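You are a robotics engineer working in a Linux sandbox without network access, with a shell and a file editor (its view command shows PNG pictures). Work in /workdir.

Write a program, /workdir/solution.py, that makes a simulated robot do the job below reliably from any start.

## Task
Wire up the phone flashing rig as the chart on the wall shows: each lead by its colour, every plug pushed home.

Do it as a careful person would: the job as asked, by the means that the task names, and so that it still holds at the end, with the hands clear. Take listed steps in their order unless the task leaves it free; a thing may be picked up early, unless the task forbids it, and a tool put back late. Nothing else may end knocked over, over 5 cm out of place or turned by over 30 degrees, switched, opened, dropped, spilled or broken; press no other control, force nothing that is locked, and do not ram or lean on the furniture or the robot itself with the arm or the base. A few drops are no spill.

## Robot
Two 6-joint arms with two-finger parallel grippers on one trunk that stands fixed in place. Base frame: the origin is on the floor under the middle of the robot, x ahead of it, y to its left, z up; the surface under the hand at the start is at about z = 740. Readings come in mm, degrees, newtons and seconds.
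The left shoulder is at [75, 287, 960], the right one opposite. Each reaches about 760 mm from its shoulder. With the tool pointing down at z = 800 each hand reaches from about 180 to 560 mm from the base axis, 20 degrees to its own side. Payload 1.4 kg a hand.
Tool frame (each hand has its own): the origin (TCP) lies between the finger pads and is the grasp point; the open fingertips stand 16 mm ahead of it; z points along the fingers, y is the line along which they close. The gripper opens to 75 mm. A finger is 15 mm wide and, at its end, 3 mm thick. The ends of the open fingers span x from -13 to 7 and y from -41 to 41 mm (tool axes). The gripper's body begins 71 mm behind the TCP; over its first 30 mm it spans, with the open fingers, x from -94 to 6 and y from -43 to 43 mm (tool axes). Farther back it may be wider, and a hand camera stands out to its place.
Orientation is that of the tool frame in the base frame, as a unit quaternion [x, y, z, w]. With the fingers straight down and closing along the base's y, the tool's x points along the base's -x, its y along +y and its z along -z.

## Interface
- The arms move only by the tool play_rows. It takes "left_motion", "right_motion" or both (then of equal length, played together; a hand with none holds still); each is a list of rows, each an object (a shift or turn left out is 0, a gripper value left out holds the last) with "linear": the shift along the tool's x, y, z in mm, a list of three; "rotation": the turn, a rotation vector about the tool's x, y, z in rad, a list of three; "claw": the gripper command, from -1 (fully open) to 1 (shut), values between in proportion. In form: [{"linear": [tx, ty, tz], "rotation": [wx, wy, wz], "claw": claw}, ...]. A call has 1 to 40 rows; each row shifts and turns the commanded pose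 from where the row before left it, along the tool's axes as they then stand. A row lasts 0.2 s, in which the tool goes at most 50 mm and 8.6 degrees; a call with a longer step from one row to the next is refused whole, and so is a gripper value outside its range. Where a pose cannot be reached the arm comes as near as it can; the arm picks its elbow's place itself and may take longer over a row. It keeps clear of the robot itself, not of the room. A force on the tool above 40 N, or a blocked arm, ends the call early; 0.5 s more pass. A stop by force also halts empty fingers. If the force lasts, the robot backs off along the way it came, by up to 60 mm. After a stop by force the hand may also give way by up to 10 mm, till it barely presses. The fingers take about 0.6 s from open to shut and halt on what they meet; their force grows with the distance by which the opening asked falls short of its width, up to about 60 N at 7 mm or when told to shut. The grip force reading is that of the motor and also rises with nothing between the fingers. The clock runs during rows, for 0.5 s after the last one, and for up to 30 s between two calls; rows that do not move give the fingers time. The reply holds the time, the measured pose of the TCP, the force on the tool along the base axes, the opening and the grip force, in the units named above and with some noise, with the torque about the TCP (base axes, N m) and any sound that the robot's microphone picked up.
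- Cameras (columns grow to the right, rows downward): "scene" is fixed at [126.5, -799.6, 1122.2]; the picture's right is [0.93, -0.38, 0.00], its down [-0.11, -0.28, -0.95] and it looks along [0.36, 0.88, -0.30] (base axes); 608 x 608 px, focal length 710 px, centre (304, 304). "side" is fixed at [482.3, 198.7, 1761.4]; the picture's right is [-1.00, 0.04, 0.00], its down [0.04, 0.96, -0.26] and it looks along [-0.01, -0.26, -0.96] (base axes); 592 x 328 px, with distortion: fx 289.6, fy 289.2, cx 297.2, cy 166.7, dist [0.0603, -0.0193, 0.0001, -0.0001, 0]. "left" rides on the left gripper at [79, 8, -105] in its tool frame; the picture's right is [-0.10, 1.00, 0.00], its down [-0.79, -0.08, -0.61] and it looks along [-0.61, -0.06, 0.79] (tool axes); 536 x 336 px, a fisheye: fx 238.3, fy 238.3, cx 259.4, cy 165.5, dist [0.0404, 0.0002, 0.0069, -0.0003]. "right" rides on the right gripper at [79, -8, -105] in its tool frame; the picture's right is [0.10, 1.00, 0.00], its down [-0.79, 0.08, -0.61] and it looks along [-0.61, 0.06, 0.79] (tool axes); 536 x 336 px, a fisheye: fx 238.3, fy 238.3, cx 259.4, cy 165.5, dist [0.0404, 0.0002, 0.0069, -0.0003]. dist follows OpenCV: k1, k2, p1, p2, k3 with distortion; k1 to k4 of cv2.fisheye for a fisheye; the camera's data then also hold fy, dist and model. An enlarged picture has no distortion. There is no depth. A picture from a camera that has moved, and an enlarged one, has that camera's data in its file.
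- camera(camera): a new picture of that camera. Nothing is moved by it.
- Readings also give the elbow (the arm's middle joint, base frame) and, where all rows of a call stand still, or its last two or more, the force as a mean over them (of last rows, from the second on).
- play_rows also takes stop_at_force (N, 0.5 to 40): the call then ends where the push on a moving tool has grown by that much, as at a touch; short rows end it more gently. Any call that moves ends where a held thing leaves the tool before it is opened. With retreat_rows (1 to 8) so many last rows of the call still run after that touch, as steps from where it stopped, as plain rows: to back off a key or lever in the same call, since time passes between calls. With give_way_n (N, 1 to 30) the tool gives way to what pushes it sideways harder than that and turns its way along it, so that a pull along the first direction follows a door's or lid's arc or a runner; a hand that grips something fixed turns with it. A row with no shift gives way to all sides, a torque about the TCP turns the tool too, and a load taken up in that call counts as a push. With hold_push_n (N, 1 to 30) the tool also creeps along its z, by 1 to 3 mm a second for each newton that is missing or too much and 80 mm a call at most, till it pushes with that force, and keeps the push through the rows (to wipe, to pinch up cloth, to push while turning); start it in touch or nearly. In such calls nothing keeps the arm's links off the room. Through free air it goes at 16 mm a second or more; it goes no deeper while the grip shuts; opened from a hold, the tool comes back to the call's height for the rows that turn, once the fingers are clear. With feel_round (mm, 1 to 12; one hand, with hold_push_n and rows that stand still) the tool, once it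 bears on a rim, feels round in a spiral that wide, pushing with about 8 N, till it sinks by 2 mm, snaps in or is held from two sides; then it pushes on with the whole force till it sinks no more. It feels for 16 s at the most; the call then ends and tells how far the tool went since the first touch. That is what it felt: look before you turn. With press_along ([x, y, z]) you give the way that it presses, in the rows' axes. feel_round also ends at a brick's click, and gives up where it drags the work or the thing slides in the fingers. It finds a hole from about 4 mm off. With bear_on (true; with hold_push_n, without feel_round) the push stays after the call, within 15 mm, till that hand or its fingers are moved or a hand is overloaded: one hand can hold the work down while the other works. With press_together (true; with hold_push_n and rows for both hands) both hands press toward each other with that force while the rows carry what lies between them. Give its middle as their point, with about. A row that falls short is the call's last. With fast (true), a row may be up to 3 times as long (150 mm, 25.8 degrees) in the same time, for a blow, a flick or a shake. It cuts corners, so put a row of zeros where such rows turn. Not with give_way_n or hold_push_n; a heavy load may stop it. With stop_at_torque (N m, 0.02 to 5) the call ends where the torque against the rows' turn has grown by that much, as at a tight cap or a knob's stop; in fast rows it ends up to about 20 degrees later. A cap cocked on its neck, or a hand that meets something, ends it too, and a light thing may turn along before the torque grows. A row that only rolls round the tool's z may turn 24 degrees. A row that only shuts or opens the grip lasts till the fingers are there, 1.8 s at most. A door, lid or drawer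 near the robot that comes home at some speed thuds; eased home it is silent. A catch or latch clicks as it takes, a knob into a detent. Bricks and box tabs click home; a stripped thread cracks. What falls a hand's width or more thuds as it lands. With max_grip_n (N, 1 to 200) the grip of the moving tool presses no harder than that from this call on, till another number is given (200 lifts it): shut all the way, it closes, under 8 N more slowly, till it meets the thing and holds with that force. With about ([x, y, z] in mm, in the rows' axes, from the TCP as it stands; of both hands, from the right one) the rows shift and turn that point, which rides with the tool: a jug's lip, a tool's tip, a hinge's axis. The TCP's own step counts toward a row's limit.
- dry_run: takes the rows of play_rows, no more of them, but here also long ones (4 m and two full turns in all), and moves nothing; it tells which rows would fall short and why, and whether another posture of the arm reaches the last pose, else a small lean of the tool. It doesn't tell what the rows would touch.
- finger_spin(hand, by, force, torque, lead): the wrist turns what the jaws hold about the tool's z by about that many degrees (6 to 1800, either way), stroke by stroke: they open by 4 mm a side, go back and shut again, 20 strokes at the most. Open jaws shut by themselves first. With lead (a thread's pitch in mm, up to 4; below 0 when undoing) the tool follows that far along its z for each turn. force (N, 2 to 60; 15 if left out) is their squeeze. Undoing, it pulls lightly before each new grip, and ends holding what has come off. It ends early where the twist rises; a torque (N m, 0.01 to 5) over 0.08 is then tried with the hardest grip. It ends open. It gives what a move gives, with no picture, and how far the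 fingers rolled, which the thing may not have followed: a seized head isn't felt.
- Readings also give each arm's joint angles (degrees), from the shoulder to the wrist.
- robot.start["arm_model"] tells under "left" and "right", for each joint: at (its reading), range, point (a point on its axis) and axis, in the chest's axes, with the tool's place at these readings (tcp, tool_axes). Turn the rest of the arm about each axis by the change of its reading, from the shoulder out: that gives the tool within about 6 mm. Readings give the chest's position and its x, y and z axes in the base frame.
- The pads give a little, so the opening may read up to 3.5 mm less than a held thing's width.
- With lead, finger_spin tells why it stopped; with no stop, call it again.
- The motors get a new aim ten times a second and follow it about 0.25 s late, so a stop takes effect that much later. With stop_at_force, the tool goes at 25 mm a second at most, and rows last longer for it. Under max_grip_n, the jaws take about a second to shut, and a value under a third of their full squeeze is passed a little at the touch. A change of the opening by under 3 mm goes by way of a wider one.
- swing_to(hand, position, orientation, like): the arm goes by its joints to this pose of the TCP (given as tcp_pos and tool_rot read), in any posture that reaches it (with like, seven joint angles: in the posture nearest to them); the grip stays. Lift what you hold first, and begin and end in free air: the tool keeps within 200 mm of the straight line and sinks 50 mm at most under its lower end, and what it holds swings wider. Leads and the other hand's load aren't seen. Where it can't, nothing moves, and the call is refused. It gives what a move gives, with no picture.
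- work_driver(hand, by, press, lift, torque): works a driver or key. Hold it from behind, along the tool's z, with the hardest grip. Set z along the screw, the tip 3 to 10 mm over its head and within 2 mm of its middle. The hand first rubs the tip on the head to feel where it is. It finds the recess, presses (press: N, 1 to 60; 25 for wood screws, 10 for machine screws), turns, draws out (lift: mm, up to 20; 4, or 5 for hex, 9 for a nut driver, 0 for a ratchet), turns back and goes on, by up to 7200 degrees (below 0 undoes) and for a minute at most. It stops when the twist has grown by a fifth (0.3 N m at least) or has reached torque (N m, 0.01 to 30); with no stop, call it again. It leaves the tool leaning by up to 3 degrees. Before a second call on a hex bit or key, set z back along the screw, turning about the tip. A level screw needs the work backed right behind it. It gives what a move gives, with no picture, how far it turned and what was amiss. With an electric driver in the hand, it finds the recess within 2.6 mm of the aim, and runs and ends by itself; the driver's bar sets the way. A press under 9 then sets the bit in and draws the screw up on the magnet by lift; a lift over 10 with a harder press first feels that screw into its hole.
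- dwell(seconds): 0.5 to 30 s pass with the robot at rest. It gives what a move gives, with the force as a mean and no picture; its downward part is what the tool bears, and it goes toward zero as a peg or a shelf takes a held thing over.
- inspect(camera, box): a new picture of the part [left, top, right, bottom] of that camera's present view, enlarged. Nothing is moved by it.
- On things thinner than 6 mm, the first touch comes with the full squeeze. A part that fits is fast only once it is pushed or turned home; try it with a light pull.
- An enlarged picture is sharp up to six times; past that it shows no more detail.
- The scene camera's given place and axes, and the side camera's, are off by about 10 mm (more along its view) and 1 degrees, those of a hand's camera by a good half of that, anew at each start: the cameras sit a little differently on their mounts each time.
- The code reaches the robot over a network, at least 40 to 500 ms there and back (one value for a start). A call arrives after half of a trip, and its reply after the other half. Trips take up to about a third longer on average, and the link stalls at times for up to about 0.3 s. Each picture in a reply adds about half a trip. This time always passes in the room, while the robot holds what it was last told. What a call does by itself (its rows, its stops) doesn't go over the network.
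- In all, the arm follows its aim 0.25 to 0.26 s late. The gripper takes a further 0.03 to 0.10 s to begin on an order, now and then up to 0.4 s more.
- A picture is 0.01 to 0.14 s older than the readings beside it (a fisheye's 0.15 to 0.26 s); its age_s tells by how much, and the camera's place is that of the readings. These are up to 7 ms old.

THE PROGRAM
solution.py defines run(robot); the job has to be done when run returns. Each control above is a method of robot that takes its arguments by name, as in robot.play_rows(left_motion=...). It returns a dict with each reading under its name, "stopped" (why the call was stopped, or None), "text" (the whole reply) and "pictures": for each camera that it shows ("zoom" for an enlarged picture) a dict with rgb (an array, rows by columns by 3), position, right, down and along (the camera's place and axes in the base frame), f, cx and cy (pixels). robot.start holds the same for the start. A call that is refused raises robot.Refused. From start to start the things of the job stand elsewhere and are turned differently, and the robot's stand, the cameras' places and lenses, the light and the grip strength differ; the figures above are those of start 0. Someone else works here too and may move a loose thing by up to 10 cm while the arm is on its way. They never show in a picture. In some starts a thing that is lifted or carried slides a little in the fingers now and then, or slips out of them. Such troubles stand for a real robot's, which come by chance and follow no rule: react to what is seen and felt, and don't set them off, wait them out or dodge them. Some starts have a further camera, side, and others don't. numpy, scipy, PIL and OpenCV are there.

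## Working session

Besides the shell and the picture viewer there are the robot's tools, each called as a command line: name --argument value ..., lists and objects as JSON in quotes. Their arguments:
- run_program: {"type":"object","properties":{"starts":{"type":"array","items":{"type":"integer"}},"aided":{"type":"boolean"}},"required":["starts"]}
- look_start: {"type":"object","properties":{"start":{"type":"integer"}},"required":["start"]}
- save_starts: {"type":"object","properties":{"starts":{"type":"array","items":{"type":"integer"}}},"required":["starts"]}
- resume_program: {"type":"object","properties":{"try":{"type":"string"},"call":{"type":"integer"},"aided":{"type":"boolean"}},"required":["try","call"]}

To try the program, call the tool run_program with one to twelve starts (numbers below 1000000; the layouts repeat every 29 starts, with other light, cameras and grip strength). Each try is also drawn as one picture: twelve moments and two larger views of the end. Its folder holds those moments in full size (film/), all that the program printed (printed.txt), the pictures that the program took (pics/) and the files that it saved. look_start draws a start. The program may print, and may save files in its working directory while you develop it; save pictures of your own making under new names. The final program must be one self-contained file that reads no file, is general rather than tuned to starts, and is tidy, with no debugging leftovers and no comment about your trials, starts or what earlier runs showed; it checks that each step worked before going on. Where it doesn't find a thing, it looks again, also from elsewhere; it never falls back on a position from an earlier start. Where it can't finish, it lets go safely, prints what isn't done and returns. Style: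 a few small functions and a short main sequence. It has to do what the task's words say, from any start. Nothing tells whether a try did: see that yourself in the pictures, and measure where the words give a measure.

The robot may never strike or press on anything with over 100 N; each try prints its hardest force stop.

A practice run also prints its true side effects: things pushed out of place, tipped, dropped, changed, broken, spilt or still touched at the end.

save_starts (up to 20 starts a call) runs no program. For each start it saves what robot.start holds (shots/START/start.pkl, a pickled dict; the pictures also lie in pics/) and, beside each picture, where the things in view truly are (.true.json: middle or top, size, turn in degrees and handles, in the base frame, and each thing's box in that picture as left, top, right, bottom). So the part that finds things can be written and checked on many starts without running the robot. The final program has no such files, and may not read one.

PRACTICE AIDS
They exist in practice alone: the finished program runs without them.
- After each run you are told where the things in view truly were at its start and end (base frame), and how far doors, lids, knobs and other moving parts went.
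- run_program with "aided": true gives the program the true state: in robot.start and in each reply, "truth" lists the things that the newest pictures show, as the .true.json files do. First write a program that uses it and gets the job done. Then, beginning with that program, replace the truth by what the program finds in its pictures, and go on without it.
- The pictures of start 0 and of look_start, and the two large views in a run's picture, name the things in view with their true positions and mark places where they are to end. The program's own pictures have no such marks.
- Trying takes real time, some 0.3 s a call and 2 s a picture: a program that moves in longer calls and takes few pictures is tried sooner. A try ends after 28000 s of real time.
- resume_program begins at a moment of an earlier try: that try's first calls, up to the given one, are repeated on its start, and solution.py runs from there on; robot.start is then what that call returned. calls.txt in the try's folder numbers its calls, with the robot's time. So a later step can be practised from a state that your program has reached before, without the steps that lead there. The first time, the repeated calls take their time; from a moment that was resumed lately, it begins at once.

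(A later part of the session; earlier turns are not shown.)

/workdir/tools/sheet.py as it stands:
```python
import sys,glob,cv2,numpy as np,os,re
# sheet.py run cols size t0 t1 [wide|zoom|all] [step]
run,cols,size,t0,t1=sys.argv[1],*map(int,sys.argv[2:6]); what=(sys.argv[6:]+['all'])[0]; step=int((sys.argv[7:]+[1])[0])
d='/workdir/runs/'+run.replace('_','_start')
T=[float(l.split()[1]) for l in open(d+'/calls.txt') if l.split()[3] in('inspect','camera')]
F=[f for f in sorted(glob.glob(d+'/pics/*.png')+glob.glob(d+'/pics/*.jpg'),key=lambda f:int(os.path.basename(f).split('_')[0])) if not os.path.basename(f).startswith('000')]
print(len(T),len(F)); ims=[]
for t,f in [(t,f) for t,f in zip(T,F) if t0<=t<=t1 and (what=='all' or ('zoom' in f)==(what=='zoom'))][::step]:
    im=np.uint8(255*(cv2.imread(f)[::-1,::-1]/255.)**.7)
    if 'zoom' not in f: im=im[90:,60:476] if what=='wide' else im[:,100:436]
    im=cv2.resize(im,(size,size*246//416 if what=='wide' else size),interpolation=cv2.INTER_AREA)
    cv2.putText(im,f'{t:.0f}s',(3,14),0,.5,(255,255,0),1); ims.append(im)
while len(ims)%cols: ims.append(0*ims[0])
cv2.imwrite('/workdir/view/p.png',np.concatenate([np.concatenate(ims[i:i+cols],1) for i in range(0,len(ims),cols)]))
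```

```bash
cd /workdir && cat src/f_plan.py src/g_find.py src/h_take.py
```

```text
# ---------------------------------------------------------------- planning
# The wall chart, in the order of work: a lead that is plugged in at both ends hangs over the table as a loop,
# so the plugs that would lie under a loop come before it. A socket's gap is what shows between it and a plug that is home.
Socket = namedtuple('Socket', 'label colour kind box y z gap')
CHART = (Socket('meter OUT', 'orange', BARREL, 'meter', -33, 35.5, 0.6),
         Socket('meter IN', 'red', BARREL, 'meter', 33, 35.5, 0.4),
         Socket('supply DC', 'red', BARREL, 'supply', 37, 35.5, 0.4),
         Socket('cradle BATTERY', 'orange', BARREL, 'cradle', 36.7, 25.5, 0.7),
         Socket('flasher POWER', 'white', USB_C, 'flasher', 35, 35.5, 1.2),
         Socket('flasher DATA', 'green', USB_A, 'flasher', -35, 35.5, 1.2),
         Socket('cradle PHONE', 'green', USB_C, 'cradle', -23.8, 63.3, 1.9),
         Socket('supply USB', 'white', USB_A, 'supply', -37, 35.5, 1.5))
HOISTS = {'flasher POWER': (-130, -90, 275), 'flasher DATA': (-70, -90, 330)}  # from the socket
Solid = namedtuple('Solid', 'place corners')
STAND = Solid(upright(0, 0, 0), block(-200, 165, 400, 0, 125))
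Grasp = namedtuple('Grasp', 'tilt skew lean flipped')


def gripper(gap):
    """Points on the outside of the gripper, its wrist and its camera, in the tool's frame."""
    sections = ((16, -7, 3), (5, -18, 5), (-6, -29, 7), (-28, -51, 16), (-55, -94, 27), (-71, -94, 27))
    fingers = [(x, side * (gap / 2 + thick), z)
               for z, far, thick in sections for x in np.linspace(6, far, 4) for side in (-1, 1)]
    return np.array(fingers + list(product((6, -44, -94), (-45, 0, 45), (-72, -101, -180)))
                    + list(product((72, 102), (-22, 0, 22), (-103, -135))))


def clearance(points, solids):
    """How far these points stay from the nearest solid."""
    gaps = []
    for place, corners in solids:
        local = apply(inverse(place), points)
        gaps.append(np.maximum(corners.min(0) - local, local - corners.max(0)).max(1).min())
    return min(gaps)


def hold(kind, grasp):
    """The tool's pose in the frame of a plug that lies on the table: its lower fingertip just reaches the table."""
    tilt, skew, lean, flipped = grasp
    back = 14 + 6 * tilt / 45 * (-1 if flipped else 1)
    rise = (kind.width / 2 + 3) * abs(np.sin(np.radians(lean))) - kind.height / 2
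    return aimed((-back, 0, rise), skew + 180 * flipped, tilt, lean) @ pose((-min(6, tilt / 2), 0, -16))


def opening(kind, grasp):
    return kind.width + 9 + 0.4 * abs(grasp.skew)


GRASPS = sorted((Grasp(*values) for values in product((45, 38, 25, 10, -10), (0, 10, -10, 20, -20), (0, 12, -12), (0, 1))
                 if not (values[3] and values[0] > 10)),
                key=lambda grasp: 3 * (45 - grasp.tilt) + abs(grasp.skew) + abs(grasp.lean) ** 2 / 6 + 30 * grasp.flipped)
PLUGGING_GRASPS = [grasp for grasp in GRASPS if grasp.tilt >= 38]
MOVING_GRASPS = sorted(GRASPS, key=PLUGGING_GRASPS.__contains__)
TOWING_GRASPS = [grasp for grasp in GRASPS if grasp.tilt < 38 and not grasp.lean]


def partner(socket):
    """The socket for the other end of the same lead."""
    return next(other for other in CHART if other.colour == socket.colour and other != socket)


class Rig:
    """What is known of the bench."""

    def __init__(self, hands, boxes):
        self.hands, self.boxes, self.hints = hands, boxes, {colour: [] for colour in COLOURS}
        self.filled = {}  # the sockets that have a plug, and whether it is known to be home
        self.moved = []  # where plugs lay that had to be moved

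    def place(self, socket):
        return self.boxes[socket.box] @ pose((0, socket.y, socket.z))

    def outward(self, socket):
        """1 if the socket lies to the left of its partner, else -1."""
        return np.sign(self.place(socket)[1, 3] - self.place(partner(socket))[1, 3])

    def solids(self, margin=0):
        boxes = [Solid(self.boxes[name], block(-margin, box.depth + margin, box.width / 2 + margin, 0, box.height + margin))
                 for name, box in BOXES.items()]
        return boxes + [Solid(self.place(socket), block(-45 - margin, 0, 9 + margin, -6 - margin, 6 + margin))
                        for socket in self.filled]

    def hoists(self, socket):
        """Where the socket's plug is hoisted to on its way, if at all."""
        wanted = socket.label in HOISTS and partner(socket) not in self.filled
        return [pose(self.place(socket)[:3, 3] + HOISTS[socket.label], (0, 0, -20))] if wanted else []

    def pluggers(self, socket):
        """The hands that can put a plug into this socket, the one on its side first."""
        places = [self.place(socket) @ pose((-back, 0, 0)) for back in (-10, 70)] + self.hoists(socket)
        goals = [place @ hold(socket.kind, GRASPS[0]) for place in places]
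        near, far = sorted(self.hands, key=lambda hand: -hand.sign * self.place(socket)[1, 3])
        return [near, far] if far.margin(*goals) > 15 else [near]

    def grasps(self, hands, kind, plug, choices, room=7):
        """The ways in which these hands can take the plug, the best first."""
        solids = self.solids() + [STAND]
        for grasp in choices:
            goal = plug @ hold(kind, grasp)
            if clearance(apply(goal, gripper(opening(kind, grasp))), solids) > room:
                margins = [hand.margin(goal, shifted(goal, (0, 0, CLEAR - goal[2, 3]))) for hand in hands]
                if max(margins) > room - 1:
                    yield hands[np.argmax(np.minimum(margins, 20))], grasp

    def call(self, hand):
        """Clear the other hand away for this one."""
        for other in self.hands:
            if other is not hand and other.pose()[1, 3] * other.sign < 380:
                rest(other)
        return hand


# ---------------------------------------------------------------- finding a plug on the table
LOOKOUTS = list(product((430, 300), (380, 190, 0, -190, -380)))


def look_down(rig, socket, x, y):
    """Look at the table from above this place, and note the plugs that lie there."""
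    goal = aimed((np.clip(x, 270, 440), np.clip(y, -420, 420), 930), 0, 0)
    able = [hand for hand in rig.pluggers(socket) if hand.margin(goal) > 15] or rig.hands
    hand = rig.call(max(able, key=lambda hand: hand.sign * y))
    hand.travel(goal)
    if hand.reading('finger_gap') < 70:
        hand.grip(75)
    picture = hand.look()
    plan, seen = Plan(picture, rig.solids(6), (400, picture.pose[1, 3]), (220, 220)), {}
    for colour in COLOURS:
        shape = BARREL if colour in ('red', 'orange') else USB_C
        seen[colour] = [plug for plug in plan.plugs(colour, shape) if plug[0, 3] > 228]
        rig.hints[colour] = seen[colour] + [hint for hint in rig.hints[colour] if not plan.shows(hint)
                                            and all(distance(hint, plug) > 50 for plug in seen[colour])]
    log('over', hand, picture, seen)
    return hand, plan, seen[socket.colour]


def flat(plug):
    return upright(plug[0, 3], plug[1, 3], heading(plug), plug[2, 3])


def examine(rig, hand, socket, rough):
    """Look closely at a plug: its pose if it fits the socket, else None."""
    picture = hand.zoom(around(rough, 45))
    plan, fits = Plan(picture, rig.solids(3), rough[:, 3], (70, 70)), []
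    kinds = {end.kind for end in (socket, partner(socket)) if end not in rig.filled}
    for shape in kinds | {edgewise(socket.kind)}:
        for plug in plan.plugs(socket.colour, shape):
            if distance(plug, rough) < 40:
                plug, share = fit_plug([picture], socket.colour, shape, plug, (4, 4, 2, 2, 2, 8),
                                       slack=0.6 if len(kinds) == 1 else 0.1)
                fits.append((share, shape, plug) if shape in kinds else (share - 0.3, socket.kind, plug))
    share, kind, plug = max(fits, key=lambda fit: fit[0], default=(0, None, None))
    log('examine', hand, picture, socket, plug)
    note('examine', hand.side, [(round(float(f[0]), 2), f[1].width) for f in fits], None if plug is None else twist(plug))
    return flat(plug) if share > 0.4 and kind == socket.kind else None


def draw_out(rig, socket, plans):
    """Draw on the lead where it runs up to a box or under another plug, which may hide its own."""
    ends = [(clearance(place[None, :3, 3], rig.solids()), place, plan)
            for plan in plans for place in plan.strands(socket.colour)
            if all(distance(place, rig.place(end)) > 100 for end in (socket, partner(socket)))]
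    for gap, place, plan in sorted(ends, key=lambda end: end[0])[:4]:
        if gap < 35 and relay(rig, socket, place, plan, rolls=()):
            return


def find_plug(rig, socket):
    """A loose plug for the socket and the plan round it: looked for where one was last seen, then all over the table.
    Of two like plugs the socket gets the one on its own side, so that the lead is not wound round the others."""
    own, far = rig.place(socket)[1, 3], rig.place(partner(socket))[1, 3]
    side, choosy = rig.outward(socket), socket.kind == BARREL and partner(socket) not in rig.filled

    def likely(plugs):
        return [plug for plug in sorted(plugs, key=lambda plug: -side * plug[1, 3])
                if not choosy or side * (plug[1, 3] - (own + far) / 2) > -60]
    lookouts, tried, plans = sorted(LOOKOUTS, key=lambda spot: abs(spot[1] - own - 150 * side) - spot[0] / 10), [], []
    while lookouts:
        hints = [hint for hint in likely(rig.hints[socket.colour]) if all(distance(hint, other) > 30 for other in tried)]
        tried += hints[:1]
        hand, plan, seen = look_down(rig, socket, *(hints[0][:2, 3] if hints else lookouts.pop(0)))
        for rough in likely(seen):
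            plug = examine(rig, hand, socket, rough) if distance(rough, hand.pose(), 2) < 170 else None
            if plug is not None:
                return plug, plan
        plans.append(plan)
    draw_out(rig, socket, plans)
    raise Trouble('its plug was not found')


# ---------------------------------------------------------------- taking a plug

def squared(held):
    """A plug's pose in the tool's frame once the shutting fingers have centred it and turned it square to them."""
    along, across = held[:3, 0] * (1, 0, 1), (0, np.sign(held[1, 1]), 0)
    along /= np.linalg.norm(along)
    front = apply(held, (-17, 0, 0)) * (1, 0, 1) + 17 * along
    return np.r_[np.c_[along, across, np.cross(along, across), front], [[0, 0, 0, 1]]]


def holds(hand, kind):
    return -3.6 < hand.reading('finger_gap') - kind.width < 0.5


def crowded(plan, colour, kind, place):
    """Whether another lead lies or hangs where the fingers would come down."""
    return any(plan.clutter(COLOURS - {colour}, place, -34, -6, kind.width / 2 + 9, height) > 25 for height in (0, 15, 30))


def flanked(rig, plan, socket, plug):
    """Whether a loose lead runs so close beside the plug that the fingers might take it along."""
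    loose = COLOURS - {end.colour for end in (socket, *rig.filled)}
    wide, narrow = (plan.clutter(loose, plug, -34, -2, socket.kind.width / 2 + margin) for margin in (7, 0))
    return wide - narrow > 50


def sight_plug(rig, hand, socket, plug, tool):
    """Come down over the plug, and see from two heights where it lies."""
    hand.travel(raised(plug @ tool, 70), 5)
    high = hand.zoom(around(plug, 40))
    log('high', hand, high, socket, plug)
    seen = Plan(high, rig.solids(), plug[:, 3], (70, 70)).plugs(socket.colour, socket.kind)
    seen, guess = [other for other in seen if distance(other, plug) < 25], plug
    if seen:
        found, eye = apply(inverse(plug), [seen[0][:3, 3], high.pose[:3, 3]])
        guess = plug @ pose(found - (found - eye) * np.clip(found[0], -14, 6) / (found - eye)[0])
    hand.move(raised(guess @ tool, 24), 2)
    low = hand.zoom(around(guess, 24))
    log('low', hand, low, socket, guess)
    fitted, share = fit_plug([high, low], socket.colour, socket.kind, guess, (2.5, 6, 5, 3, 3, 4), (5, 3, 2, 1))
    note('found', len(seen), 'guess', twist(guess)[:3], 'fit', twist(fitted), share)
    if share < 0.35 and not seen:
        raise Trouble('the plug no longer shows where it lay')
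    return flat(fitted) if share >= 0.35 else plug


def part_leads(hand, goal, height):
    """Come down with shut fingers to this height and open them there, so that no other lead gets between them."""
    gap = hand.reading('finger_gap')
    hand.move(raised(goal, 45), 4)
    hand.grip(0)
    hand.move(raised(goal, height + 10), 2)
    hand.move(raised(goal, height), 1.2, tries=3)
    note('part', twist(inverse(goal) @ hand.pose()), hand.reading('force'))
    log('part', hand, hand.zoom(apply(hand.pose(), block(-30, 30, 30, 10, 10))))
    hand.grip(gap)


def pinch(hand, goal, gap):
    """Lower the fingertips lightly onto the table, and shut them toward this gap."""
    hand.move(raised(goal, 13), 1.2)
    for height in (7, 3, -1, -4):
        if hand.reading('force')[2] < 6:
            hand.move(raised(goal, height), tries=1)
    note('down', twist(inverse(goal) @ hand.pose()), hand.reading('force'))
    log('down', hand, hand.zoom(apply(hand.pose(), block(-30, 30, 30, 10, 10))))
    hand.grip(gap)
    note('gap', hand.reading('finger_gap'), hand.reading('force'))


def let_go(hand):
    hand.grip(min(75, hand.reading('finger_gap') + 14))
    hand.move(raised(hand.pose(), 50), step=10, tries=1)


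def set_down(hand, goal):
    hand.move(raised(goal, 22), 4, 15, 3)
    for height in (10, 4):
        hand.move(raised(goal, height), tries=1)
    let_go(hand)


def free_spots(rig, socket, plug, plan, least):
    """Bare places on the table, at least so far off, from which the plug is easy to take, the nearest first.
    The smallest plug is kept away from its lead's other end, as a tightly bent lead twists it onto its side."""
    anchor, hands, steps = rig.place(partner(socket)), rig.pluggers(socket), range(-120, 121, 20)
    room = 370 * (socket.kind == USB_C and partner(socket) in rig.filled)

    def cost(move):
        return np.linalg.norm(move) + 3 * max(0, room - distance(shifted(plug, (*move[:2], 0)), anchor))
    for x, y, turn in sorted(product(steps, steps, (0, 25, -25, 50, -50)), key=cost):
        spot = shifted(plug, (x, y, 0)) @ pose(turn=(0, 0, turn))
        if (np.hypot(x, y) > least and spot[0, 3] > 260 and plan.shows(spot)
                and rig.boxes['flasher'][1, 3] - 90 < spot[1, 3] < rig.boxes['meter'][1, 3] + 150
                and (partner(socket) not in rig.filled or distance(spot, anchor) < max(400, distance(plug, anchor)))
                and clearance(around(spot, 20), rig.solids()) > 25
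                and plan.clutter(COLOURS - {socket.colour}, spot, -45, 10, 26, 15) < 10
                and any(rig.grasps(hands, socket.kind, spot, PLUGGING_GRASPS[:3], 15))):
            yield spot


def tows(rig, socket, plug, plan):
    """Holds on a plug's lead, and where to draw them so that it follows away from the boxes. A plugged-in end stays slack."""
    anchor, found = rig.place(partner(socket)), []
    for place in plan.strands(socket.colour):
        reach = distance(place, plug)
        end = shifted(place, (place - plug)[:3, 3] * (40, 40, 0) / max(reach, 1) - (60, 0, 0))
        slack = distance(place, anchor) > reach + 40 and distance(end, anchor) + 1.5 * reach < 430
        if (slack or partner(socket) not in rig.filled) and 35 < reach < 220 and end[0, 3] > 240:
            found.append((reach + 80 * sum(crowded(plan, socket.colour, LEAD, spot) for spot in (place, end)), place, end))
    return [(place, end) for _, place, end in sorted(found, key=lambda item: item[0])]


def moving_grasps(rig, kind, place, ends):
    """Ways to take a plug or a lead at this place and put it at one of these ends: the hand, its grasp and the end."""
    hands = sorted(rig.hands, key=lambda hand: -hand.sign * place[1, 3])
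    for room in (12, 4):
        for hand, grasp in islice(rig.grasps(hands, kind, place, TOWING_GRASPS if kind == LEAD else MOVING_GRASPS, room), 6):
            for end in ends:
                if any(rig.grasps([hand], kind, end, [grasp], 10)):
                    yield hand, grasp, end


def relays(rig, socket, plug, plan, least, rolls):
    """Ways to move a plug into the open, the best first: by its body to a free spot, else by its lead."""
    spots = product(islice(free_spots(rig, socket, plug, plan, least), 12), rolls)
    choices = [(socket.kind, plug, [spot @ pose((0, 0, 0.4 * abs(roll)), (roll, 0, 0)) for spot, roll in spots])]
    if clearance(around(plug, 20), rig.solids()) < 50:
        choices += [(LEAD, place, [end]) for place, end in tows(rig, socket, plug, plan)]
    for kind, place, ends in choices:
        for way in islice(moving_grasps(rig, kind, place, ends), 1):
            yield kind, place, *way


def transfer(rig, kind, place, hand, grasp, end, hemmed):
    """Take a plug or a lead at this place and put it down at the end."""
    start = place @ hold(kind, grasp)
    rig.call(hand).grip(opening(kind, grasp) + 3)
    hand.travel(raised(start, 60), 4)
    if hemmed:
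        part_leads(hand, start, kind.height + 3)
    pinch(hand, start, 0.7 * min(kind.width, kind.height))
    goal = end @ inverse(place) @ hand.pose()
    hand.move(raised(hand.pose(), 20), step=8, tries=1)
    set_down(hand, goal)


def relay(rig, socket, plug, plan, rolls=(0,)):
    """Move a plug that lies awkwardly, in another way if it has stayed put before; tells whether there was a way to.
    Its body is put down rolled by one of these angles; with none, only its lead is taken."""
    tried = sum(distance(plug, other) < 15 for other in rig.moved)
    ways = list(islice(relays(rig, socket, plug, plan, 35 + 25 * (tried % 3), rolls), tried + 1))
    if not ways:
        note('no relay')
        return False
    kind, place, hand, grasp, end = ways[tried % len(ways)]
    note('relay', hand.side, kind.width, twist(inverse(plug) @ place), grasp, 'to', twist(end @ inverse(place) @ plug), tried)
    rig.moved.append(plug)
    transfer(rig, kind, place, hand, grasp, end, crowded(plan, socket.colour, kind, place))
    rig.hints[socket.colour].append(end @ inverse(place) @ plug)
    return True


def reach_plug(rig, socket, failures):
    """The plug for this socket, the plan round it, a hand and a grasp for it, and whether other leads are in the way.
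    A plug that cannot be taken cleanly where it lies, or has given trouble there, is moved first."""
    for moves in range(4):
        plug, plan = find_plug(rig, socket)
        way = next(rig.grasps(rig.pluggers(socket), socket.kind, plug, PLUGGING_GRASPS), None)
        hemmed = crowded(plan, socket.colour, socket.kind, plug)
        awkward = way is None or not moves and failures + hemmed >= 2 or moves < 2 and flanked(rig, plan, socket, plug)
        note('way', way and (way[0].side, tuple(way[1])), 'clutter', plan.clutter(COLOURS - {socket.colour}, plug, -28, -8, socket.kind.width / 2 + 7), 'over', hemmed, 'flanked', flanked(rig, plan, socket, plug))
        if not (awkward and moves < 3 and relay(rig, socket, plug, plan)):
            break
    if way is None:
        raise Trouble('its plug lies out of reach')
    return plug, plan, *way, hemmed
```

```bash
cd /workdir && cat src/i_insert.py
```

```text
# ---------------------------------------------------------------- plugging in

def resight(rig, hand, name, reaches):
    """Update a box's pose from a new picture of its panel; tells whether the panel showed."""
    picture = hand.zoom(panel_outline(name, rig.boxes[name], 5))
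    place = fit_panel(picture, name, rig.boxes[name], 2, reaches)
    log('panel', hand, picture, name, place)
    note('panel', None if place is None else twist(inverse(rig.boxes[name]) @ place), getattr(picture, 'note', 0))
    if place is not None:
        rig.boxes[name] = place
    return place is not None


def track_box(rig, hand, name):
    """Make sure from a safe height where the box stands, as someone may have moved it."""
    if resight(rig, hand, name, (12, 4, 2)):
        return
    for back in (0, 90):
        hand.move(shifted(hand.pose(), (-back, 0, 0)), step=12, tries=1)
        rough = find_panel(hand.look(), name, level(rig.boxes[name]), 110)
        place = None if rough is None else sight_box(hand, name, level(rough), 36)
        note('refound', None if place is None else twist(inverse(rig.boxes[name]) @ place))
        if place is not None:
            rig.boxes[name] = level(place)
            return
    raise Trouble(f'the {name} cannot be seen')


def before(rig, socket, held, gap, rise=0, aside=0):
    """The tool's pose with the held plug's tip at this gap from the socket. It aims a little upward, as the wrist gives."""
    return rig.place(socket) @ pose((-gap, aside, rise), (0, -2.5, 0)) @ pose((-socket.kind.tip, 0, 0)) @ inverse(held)


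def state(what, rig, hand, socket, held):
    note(what, twist(inverse(rig.place(socket)) @ hand.pose() @ held), hand.reading('force'), hand.reading('torque'), hand.reading('finger_gap'))


def carry(rig, hand, socket, held):
    """Take the held plug to above its socket. It may be hoisted on the way: that draws the lead's other end
    out from under the leads that are already plugged in, which it would otherwise hook."""
    hand.move(raised(hand.pose(), 60), step=10, tries=1)
    state('lifted', rig, hand, socket, held)
    log('lifted', hand, hand.look())
    inward = (before(rig, socket, held, 120) - hand.pose())[:2, 3]
    way = [shifted(hand.pose(), (*inward * min(1, 60 / np.linalg.norm(inward)), CLEAR - hand.pose()[2, 3]))]
    way += [place @ inverse(held) for place in rig.hoists(socket)]
    goal = before(rig, socket, held, 45)
    for place in way + [shifted(goal, (0, 0, CLEAR - goal[2, 3]))]:
        hand.move(place, step=12, tries=2)
        state('way', rig, hand, socket, held)
        if not holds(hand, socket.kind):
            raise Trouble('the plug slipped')
    log('above', hand, hand.look())


def check_hold(rig, hand, socket, held):
    """The plug's pose in the tool's frame, as the camera now shows it."""
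    pictures, tip = [], np.array([socket.kind.tip, 0, 0])
    box = hand.box_round(around(hand.pose() @ held, 20))
    for rise in (16, -5):
        hand.move(before(rig, socket, held, 30, rise), 4)
        if not holds(hand, socket.kind):
            raise Trouble('the plug slipped')
        pictures.append(Picture(hand.enlarge(box), hand.mount))
        log('held', hand, hand.picture(pictures[-1].data), tuple(socket.kind), held)
    seen, score = fit_held(pictures, socket.kind, held)
    change = inverse(held) @ seen
    note('held', twist(change), score)
    if score > 0.4:
        held = held @ (change if abs(twist(change)[4]) > 6 else pose(apply(change, tip) - tip))
    if not 32 < np.degrees(np.arcsin(held[2, 0])) < 62:
        raise Trouble('the plug has turned in the fingers')
    return held


def push(rig, hand, socket, **options):
    """Let the held plug creep along its socket till it bears, and let up; tells whether it sank, and whether it snapped in."""
    place = rig.place(socket)
    stop = hand.play([{}] * 8, hold_push_n=12, press_along=(place[:3, 0] @ hand.pose()[:3, :3]).tolist(), **options)
    snapped = hand.heard('snap')
    note('felt' if options else 'push', 12, hand.reading('force'), hand.reply.get('heard'), str(stop)[30:70], [line[-20:] for line in hand.reply['text'].splitlines() if 'first touch' in line])
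    hand.let_up(place[:3, 3])
    return 'sank' in str(stop), snapped


def press(rig, hand, socket):
    """Press the held plug along its socket, harder and harder, and let up; tells whether it snapped in."""
    place, start = rig.place(socket), hand.pose()
    for force in (10, 16, 20, 24):
        hand.exert(force * place[:3, 0], place[:3, 3])
        snapped = hand.heard('snap')
        note('press', force, snapped, twist(inverse(start) @ hand.pose()), hand.reading('force'), hand.reading('torque'))
        if snapped or distance(start, hand.pose()) > 10:
            break
    hand.let_up(place[:3, 3])
    return snapped


def line_up(rig, hand, socket, held, rise, aside):
    """Bring the held plug's tip up to its socket, by sight, as the joints have play that the readings do not show.
    The aim is a little high, because a tip that meets the panel slides down it."""
    sighted = False
    for stage, gaps in enumerate([(18, 12, 10), (8, 6, 5), (3.5, 2)] + [(1.5,)] * 5):
        sighted |= resight(rig, hand, socket.box, (3, 1) if stage else (8, 3, 1))
        _, y, z = apply(inverse(rig.place(socket)) @ hand.pose() @ held, (socket.kind.tip, 0, 0))
        note('aim', stage, y, z)
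        if stage > 2 and abs(y - aside) < 0.6 and abs(z - rise) < 1.1:
            break
        for gap in gaps:
            hand.move(before(rig, socket, held, gap, rise, aside), tries=1)
    if not sighted:
        raise Trouble('the socket cannot be seen')


def sunk(rig, hand, socket, held):
    """How far the held plug's tip shows to be behind the panel, and how far off the socket's axis."""
    if not resight(rig, hand, socket.box, (8, 3, 1)):
        return 0, 0
    x, y, z = apply(inverse(rig.place(socket)) @ hand.pose() @ held, (-17, 0, 0))
    note('entered', True, x + 17 + socket.kind.tip, y, z)
    return x + 17 + socket.kind.tip, np.hypot(y, z)


def draw_back(rig, hand, socket, held, depth):
    """Draw the held plug back from the panel; tells whether it came free. If the box comes along, both are put back."""
    start = hand.pose()
    hand.play(hand.rows_to(shifted(start, -18 * rig.place(socket)[:3, 0]), 6) + [{}])
    free = not hand.heard('snap') and sunk(rig, hand, socket, held)[0] < depth - 11
    note('free' if free else 'caught', hand.reading('force'))
    if not free:
        hand.play(hand.rows_to(start, 6) + [{}])
        hand.let_up(rig.place(socket)[:3, 3])
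    return free


def release(rig, hand, socket):
    hand.grip(socket.kind.width + 12)
    hand.move(shifted(hand.pose(), rig.place(socket)[:3, :3] @ (-15, 0, 50)), step=15, tries=1)


def insert(rig, hand, socket, held):
    """Line the held plug up with its socket, feel it in and push it home; tells whether it was heard to snap in."""
    track_box(rig, hand, socket.box)
    hand.travel(before(rig, socket, held, 40, 16), 6)
    for rise, aside in ((2.5, 0), (3.5, 0), (3, 0.8), (3, -0.8)):
        held = check_hold(rig, hand, socket, held)
        line_up(rig, hand, socket, held, rise, aside)
        note(f'[cp{CALLS[0]}]'); state('near', rig, hand, socket, held)
        sank, snapped = push(rig, hand, socket, feel_round=3)
        state('after', rig, hand, socket, held)
        depth, off = (np.inf, 0) if snapped else sunk(rig, hand, socket, held)
        if (sank or depth > 1.5) and off < 4.5:
            snapped = snapped or press(rig, hand, socket)
            snapped |= push(rig, hand, socket)[1]
        elif draw_back(rig, hand, socket, held, depth):
            held = held @ pose((-np.clip(depth - 1.5, 0, 5), 0, 0))
            continue
        release(rig, hand, socket)
        return snapped
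    raise Trouble('the plug would not go in')


def connect(rig, socket, failures):
    """Fetch the socket's plug and plug it in; if that fails, lay it back on the table."""
    plug, plan, hand, grasp, hemmed = reach_plug(rig, socket, failures)
    tool = hold(socket.kind, grasp)
    rig.call(hand).grip(opening(socket.kind, grasp))
    source = sight_plug(rig, hand, socket, plug, tool) @ tool
    if hemmed:
        part_leads(hand, source, socket.kind.height + 3)
    pinch(hand, source, 0)
    source = hand.pose()
    if not holds(hand, socket.kind):
        on_edge, twisted = holds(hand, edgewise(socket.kind)), partner(socket) in rig.filled and failures % 2 == 0
        let_go(hand)
        if on_edge:
            relay(rig, socket, plug, plan, (0,) if twisted else (52, -52))
        raise Trouble('the fingers did not shut on the plug as they should')
    try:
        carry(rig, hand, socket, squared(inverse(tool)))
        rig.filled[socket] = insert(rig, hand, socket, squared(inverse(tool)))
    except Trouble:
        note('trouble in insert', hand.reading('finger_gap'), hand.reading('force'))
        log('trouble', hand, hand.look())
        if hand.reading('finger_gap') > 1:
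            hand.travel(raised(source, 60))
            set_down(hand, source)
        raise
    if not rig.filled[socket]:
        secure(rig, socket)


def seen_seated(rig, hand, socket):
    """The pose of the plug in the socket's frame, as seen from two sides, or None if none shows there."""
    pictures = []
    for yaw in (25, -25, 0):
        if len(pictures) < 2:
            views = [rig.place(socket) @ aimed((-35 - back, 0, 75 + back), yaw, 35) for back in range(0, 50, 8)]
            hand.travel(max(views, key=lambda view: min(18, clearance(apply(view, gripper(75)), rig.solids()))), 6)
            if hand.reading('finger_gap') < 70:
                hand.grip(75)
            track_box(rig, hand, socket.box)
            if resight(rig, hand, socket.box, (2, 1)):
                picture = hand.zoom(around(rig.place(socket), 24))
                log('seat', hand, picture, socket, rig.place(socket))
                pictures.append(Picture(picture.data, inverse(rig.place(socket)) @ picture.pose))
    if not pictures:
        raise Trouble('the socket cannot be seen')
    plug, share = fit_plug(pictures, socket.colour, socket.kind, pose(), (12, 6, 6, 40, 20, 20), (8, 4, 2, 1, 1), 0.8)
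    note('seat', socket.label, twist(plug), share, 'proud', -plug[0, 3] - socket.gap)
    return plug if share > 0.55 else None


def reseat(rig, hand, socket, plug, stiff):
    """Grip a plug that stands at this pose in the socket's frame, and push it home."""
    hand.grip(socket.kind.width + 14)
    for height, within in ((40, 6), (20, 2), (8, 3), (0, 1.5)):
        hand.move(rig.place(socket) @ pose(plug[:3, 3] + (0, 0, height)) @ hold(socket.kind, GRASPS[0]), within, tries=3)
        if height > 10:
            resight(rig, hand, socket.box, (8, 3, 1))
    hand.grip(0)
    note('reseat', hand.reading('finger_gap'))
    if holds(hand, socket.kind):
        if stiff:
            press(rig, hand, socket)
        push(rig, hand, socket)
    release(rig, hand, socket)


def secure(rig, socket):
    """Look whether the socket's plug is there and home, and push it again if it stands out."""
    hand = rig.call(rig.pluggers(socket)[0])
    for pushes in range(4):
        plug = seen_seated(rig, hand, socket)
        if plug is None:
            del rig.filled[socket]
            return
        proud = -plug[0, 3] - socket.gap
        rig.filled[socket] = proud < 0.7 and np.hypot(*plug[1:3, 3]) < 2.5
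        if rig.filled[socket] or pushes == 3:
            return
        reseat(rig, hand, socket, plug, pushes > 0 and proud > 1.2)
```

```bash
cd /workdir && python3 tools/sheet.py 037_213 10 140 1060 1420 all 1 && sed -n 1,5p runs/037_start213/calls.txt
```

```text
392 392
1 2.7 s play_rows
2 3.0 s inspect
3 4.7 s play_rows
4 5.0 s inspect
5 8.8 s play_rows
```

View /workdir/view/p.png

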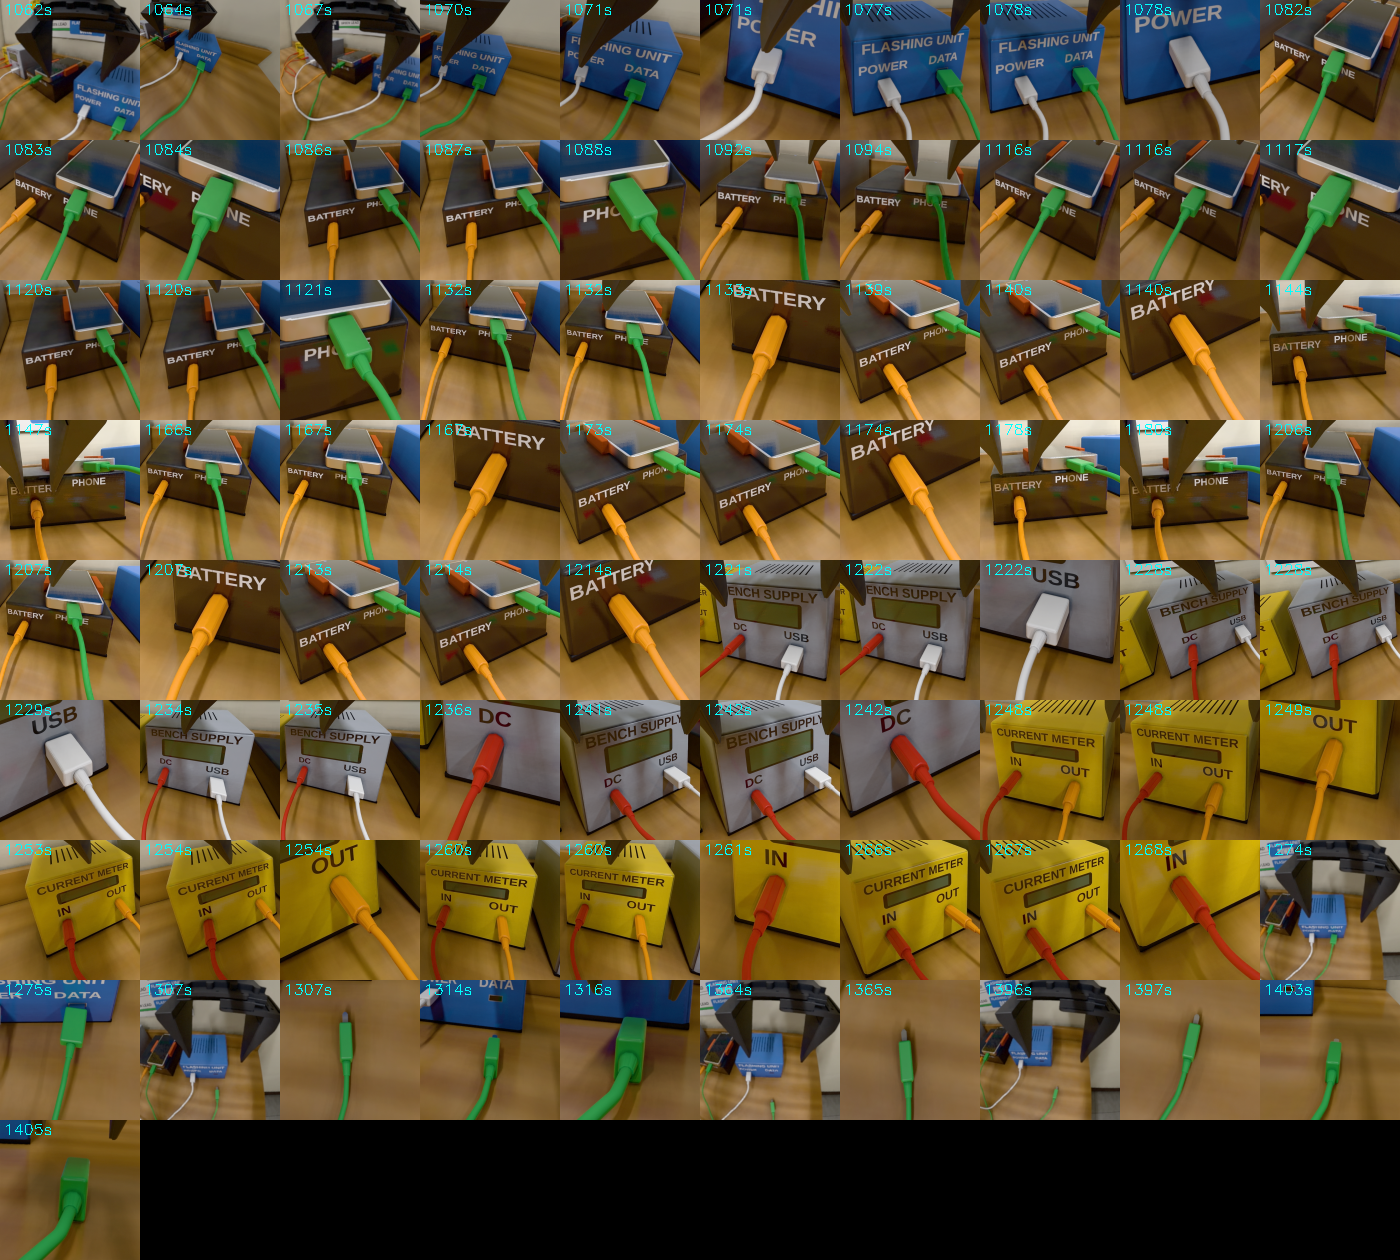

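```bash
cd /workdir && python3 tools/sheet.py 037_213 5 280 1020 1079 all 1 && awk '$2>1020 && $2<1080' runs/037_start213/calls.txt | tr '\n' ';'; cat src/c_face.py
```

```text
392 392
673 1021.0 s play_rows;674 1021.3 s inspect;675 1022.6 s play_rows;676 1022.9 s inspect;677 1023.7 s inspect;678 1025.2 s play_rows;679 1026.4 s play_rows;680 1027.6 s play_rows;681 1027.9 s inspect;682 1029.4 s play_rows;683 1030.5 s play_rows;684 1031.8 s play_rows;685 1032.1 s inspect;686 1033.5 s play_rows;687 1034.7 s play_rows;688 1035.0 s inspect;689 1040.8 s play_rows;690 1043.2 s play_rows;691 1045.4 s play_rows;692 1047.0 s play_rows;693 1048.8 s play_rows;694 1050.2 s play_rows;695 1053.0 s play_rows;696 1056.1 s play_rows;697 1057.5 s play_rows;698 1059.3 s play_rows;699 1059.6 s inspect;700 1061.2 s play_rows;701 1061.5 s camera;702 1063.8 s inspect;703 1067.1 s play_rows;704 1067.4 s camera;705 1069.7 s inspect;706 1070.7 s inspect;707 1071.3 s inspect;708 1072.8 s play_rows;709 1075.4 s play_rows;710 1076.8 s play_rows;711 1077.1 s inspect;712 1077.8 s inspect;713 1078.4 s inspect;714 1079.9 s play_rows;
# ---------------------------------------------------------------- seeing the boxes
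# A box's frame lies at the foot of its front panel, in the middle: x into the box, y to the left, z up.
PANEL_MIDDLE = np.array([0, 0, 55])


def panel_grid(scale, side=0, rim=0):
    """The points of a panel's picture at so many px a mm, with margins in mm."""
    y, z = np.meshgrid(70 + side - (np.arange(round((140 + 2 * side) * scale)) + 0.5) / scale,
                       110 + rim - (np.arange(round((92 + 2 * rim) * scale)) + 0.5) / scale)
    return np.dstack([0 * y, y, z])


def detail(grey, scale):
    grey = grey.astype(np.float32)
    return cv2.GaussianBlur(grey, (0, 0), max(0.6, 0.25 * scale)) - cv2.GaussianBlur(grey, (0, 0), 2.5 * scale)


def seen_print(picture, place, grid, scale):
    return detail(np.log(picture.sample(apply(place, grid))[..., :2].mean(2) + 25), scale)


def known_print(name, scale):
    ink = np.float32([0, 1, 0.6])[PANELS[name]] * BOXES[name].ink
    return detail(cv2.resize(ink, None, fx=scale / 2, fy=scale / 2,
                             interpolation=cv2.INTER_AREA if scale < 2 else cv2.INTER_LINEAR), scale)


def search_panel(picture, name, guess, side, rim, variants):
    """Slide a panel's print over the picture, on planes near the guess; gives the best match and its pose."""
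    rows, columns = np.nonzero(PANELS[name])
    top, left = rows.min() // 2, columns.min() // 2
    template = known_print(name, 1)[top:rows.max() // 2 + 1, left:columns.max() // 2 + 1]
    grid, best = panel_grid(1, side, rim), (0, guess)
    grain = np.float32(np.random.default_rng(0).normal(0, 0.005, grid.shape[:2]))  # so that blank areas match nothing
    sight = apply(guess, PANEL_MIDDLE) - picture.pose[:3, 3]
    for farther, roll, yaw in variants:
        place = shifted(guess, sight * farther / sight[0]) @ pose(PANEL_MIDDLE, (roll, 0, yaw)) @ pose(-PANEL_MIDDLE)
        scores = cv2.matchTemplate(seen_print(picture, place, grid, 1) + grain, template, cv2.TM_CCOEFF_NORMED)
        _, score, _, (column, row) = cv2.minMaxLoc(scores[top:top + 2 * rim + 1, left:left + 2 * side + 1])
        if score > best[0]:
            best = score, place @ pose((0, side - column, rim - row))
    return best


def patch_corners(name, template):
    """Where the print has 12 mm squares with edges both ways."""
    strength = cv2.cornerMinEigenVal(template, 40)
    trim = cv2.dilate(np.uint8(PANELS[name] == 2), np.ones((25, 25), np.uint8))
    return [(row - 24, column - 24) for row in range(24, 345, 16) for column in range(24, 537, 24)
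            if strength[row, column] > 0.08 * strength.max() and not trim[row // 2, column // 2]]


def match_patches(picture, place, template, corners, reach):
    """Points of the print, and the pixels at which the picture shows them."""
    seen, pairs = seen_print(picture, place, panel_grid(4, reach, reach), 4), []
    for row, column in corners:
        scores = cv2.matchTemplate(seen[row:row + 48 + 8 * reach, column:column + 48 + 8 * reach],
                                   template[row:row + 48, column:column + 48], cv2.TM_CCOEFF_NORMED)
        _, score, _, (x, y) = cv2.minMaxLoc(scores)
        if score > 0.7 and 0 < min(x, y) and max(x, y) < 8 * reach:
            fine = [(a - c) / (2 * (a - 2 * b + c) - 1e-9) for a, b, c in (scores[y, x - 1:x + 2], scores[y - 1:y + 2, x])]
            point = np.array([0, 64 - column / 4, 104 - row / 4])
            pairs.append((point, point + (0, reach - (x + fine[0]) / 4, reach - (y + fine[1]) / 4)))
    points, found = np.reshape(pairs, (-1, 2, 3)).transpose(1, 0, 2)
    return points, picture.project(apply(place, found))


def fit_panel(picture, name, guess, doubt, reaches=(4, 2, 1)):
    """The box's pose from its print, or None. The guess's turn is trusted to within doubt degrees."""
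    template, place = known_print(name, 4), guess
    corners = patch_corners(name, template)
    px_per_mm = picture.data['f'] / np.linalg.norm(guess[:3, 3] - picture.pose[:3, 3])
    for reach in reaches:
        points, pixels = match_patches(picture, place, template, corners, reach)
        if len(points) < 8:
            return None

        def misses(six):
            return (picture.project(apply(guess @ nudge(six), points)) - pixels).ravel() / (0.15 * px_per_mm)
        six, left = settle(misses, twist(inverse(guess) @ place), [100] * 3 + [doubt] * 3)
        place = guess @ nudge(six)
    good = np.hypot(*left.reshape(-1, 2).T) < 2
    picture.note = (int(good.sum()), len(points), len(corners))
    return place if good.sum() >= max(8, 0.6 * len(points)) and np.ptp(points[good, 1]) > 20 else None


def find_panel(picture, name, guess, spread):
    """A rough pose of a box that stands within about spread mm of the guess, or None."""
    depths, yaws = [x for x in range(-108, 109, 12) if abs(x) <= spread], range(-24, 25, 12) if spread > 50 else (-12, 0, 12)
    score, place = search_panel(picture, name, guess, spread + 10, 45, product(depths, (-4, 0, 4), yaws))
    for size in (1, 0.5):
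        steps = [(-size * step, 0, size * step) for step in (7, 2, 6)]
        score, place = search_panel(picture, name, place, 10, 10, product(*steps))
    picture.score = score
    return place if score > 0.45 else None


def panel_outline(name, place, margin):
    half, top = BOXES[name].width / 2 + margin, BOXES[name].height + margin
    return apply(place, [(0, y, z) for y in (-half, half) for z in (15 - margin, top)])
```

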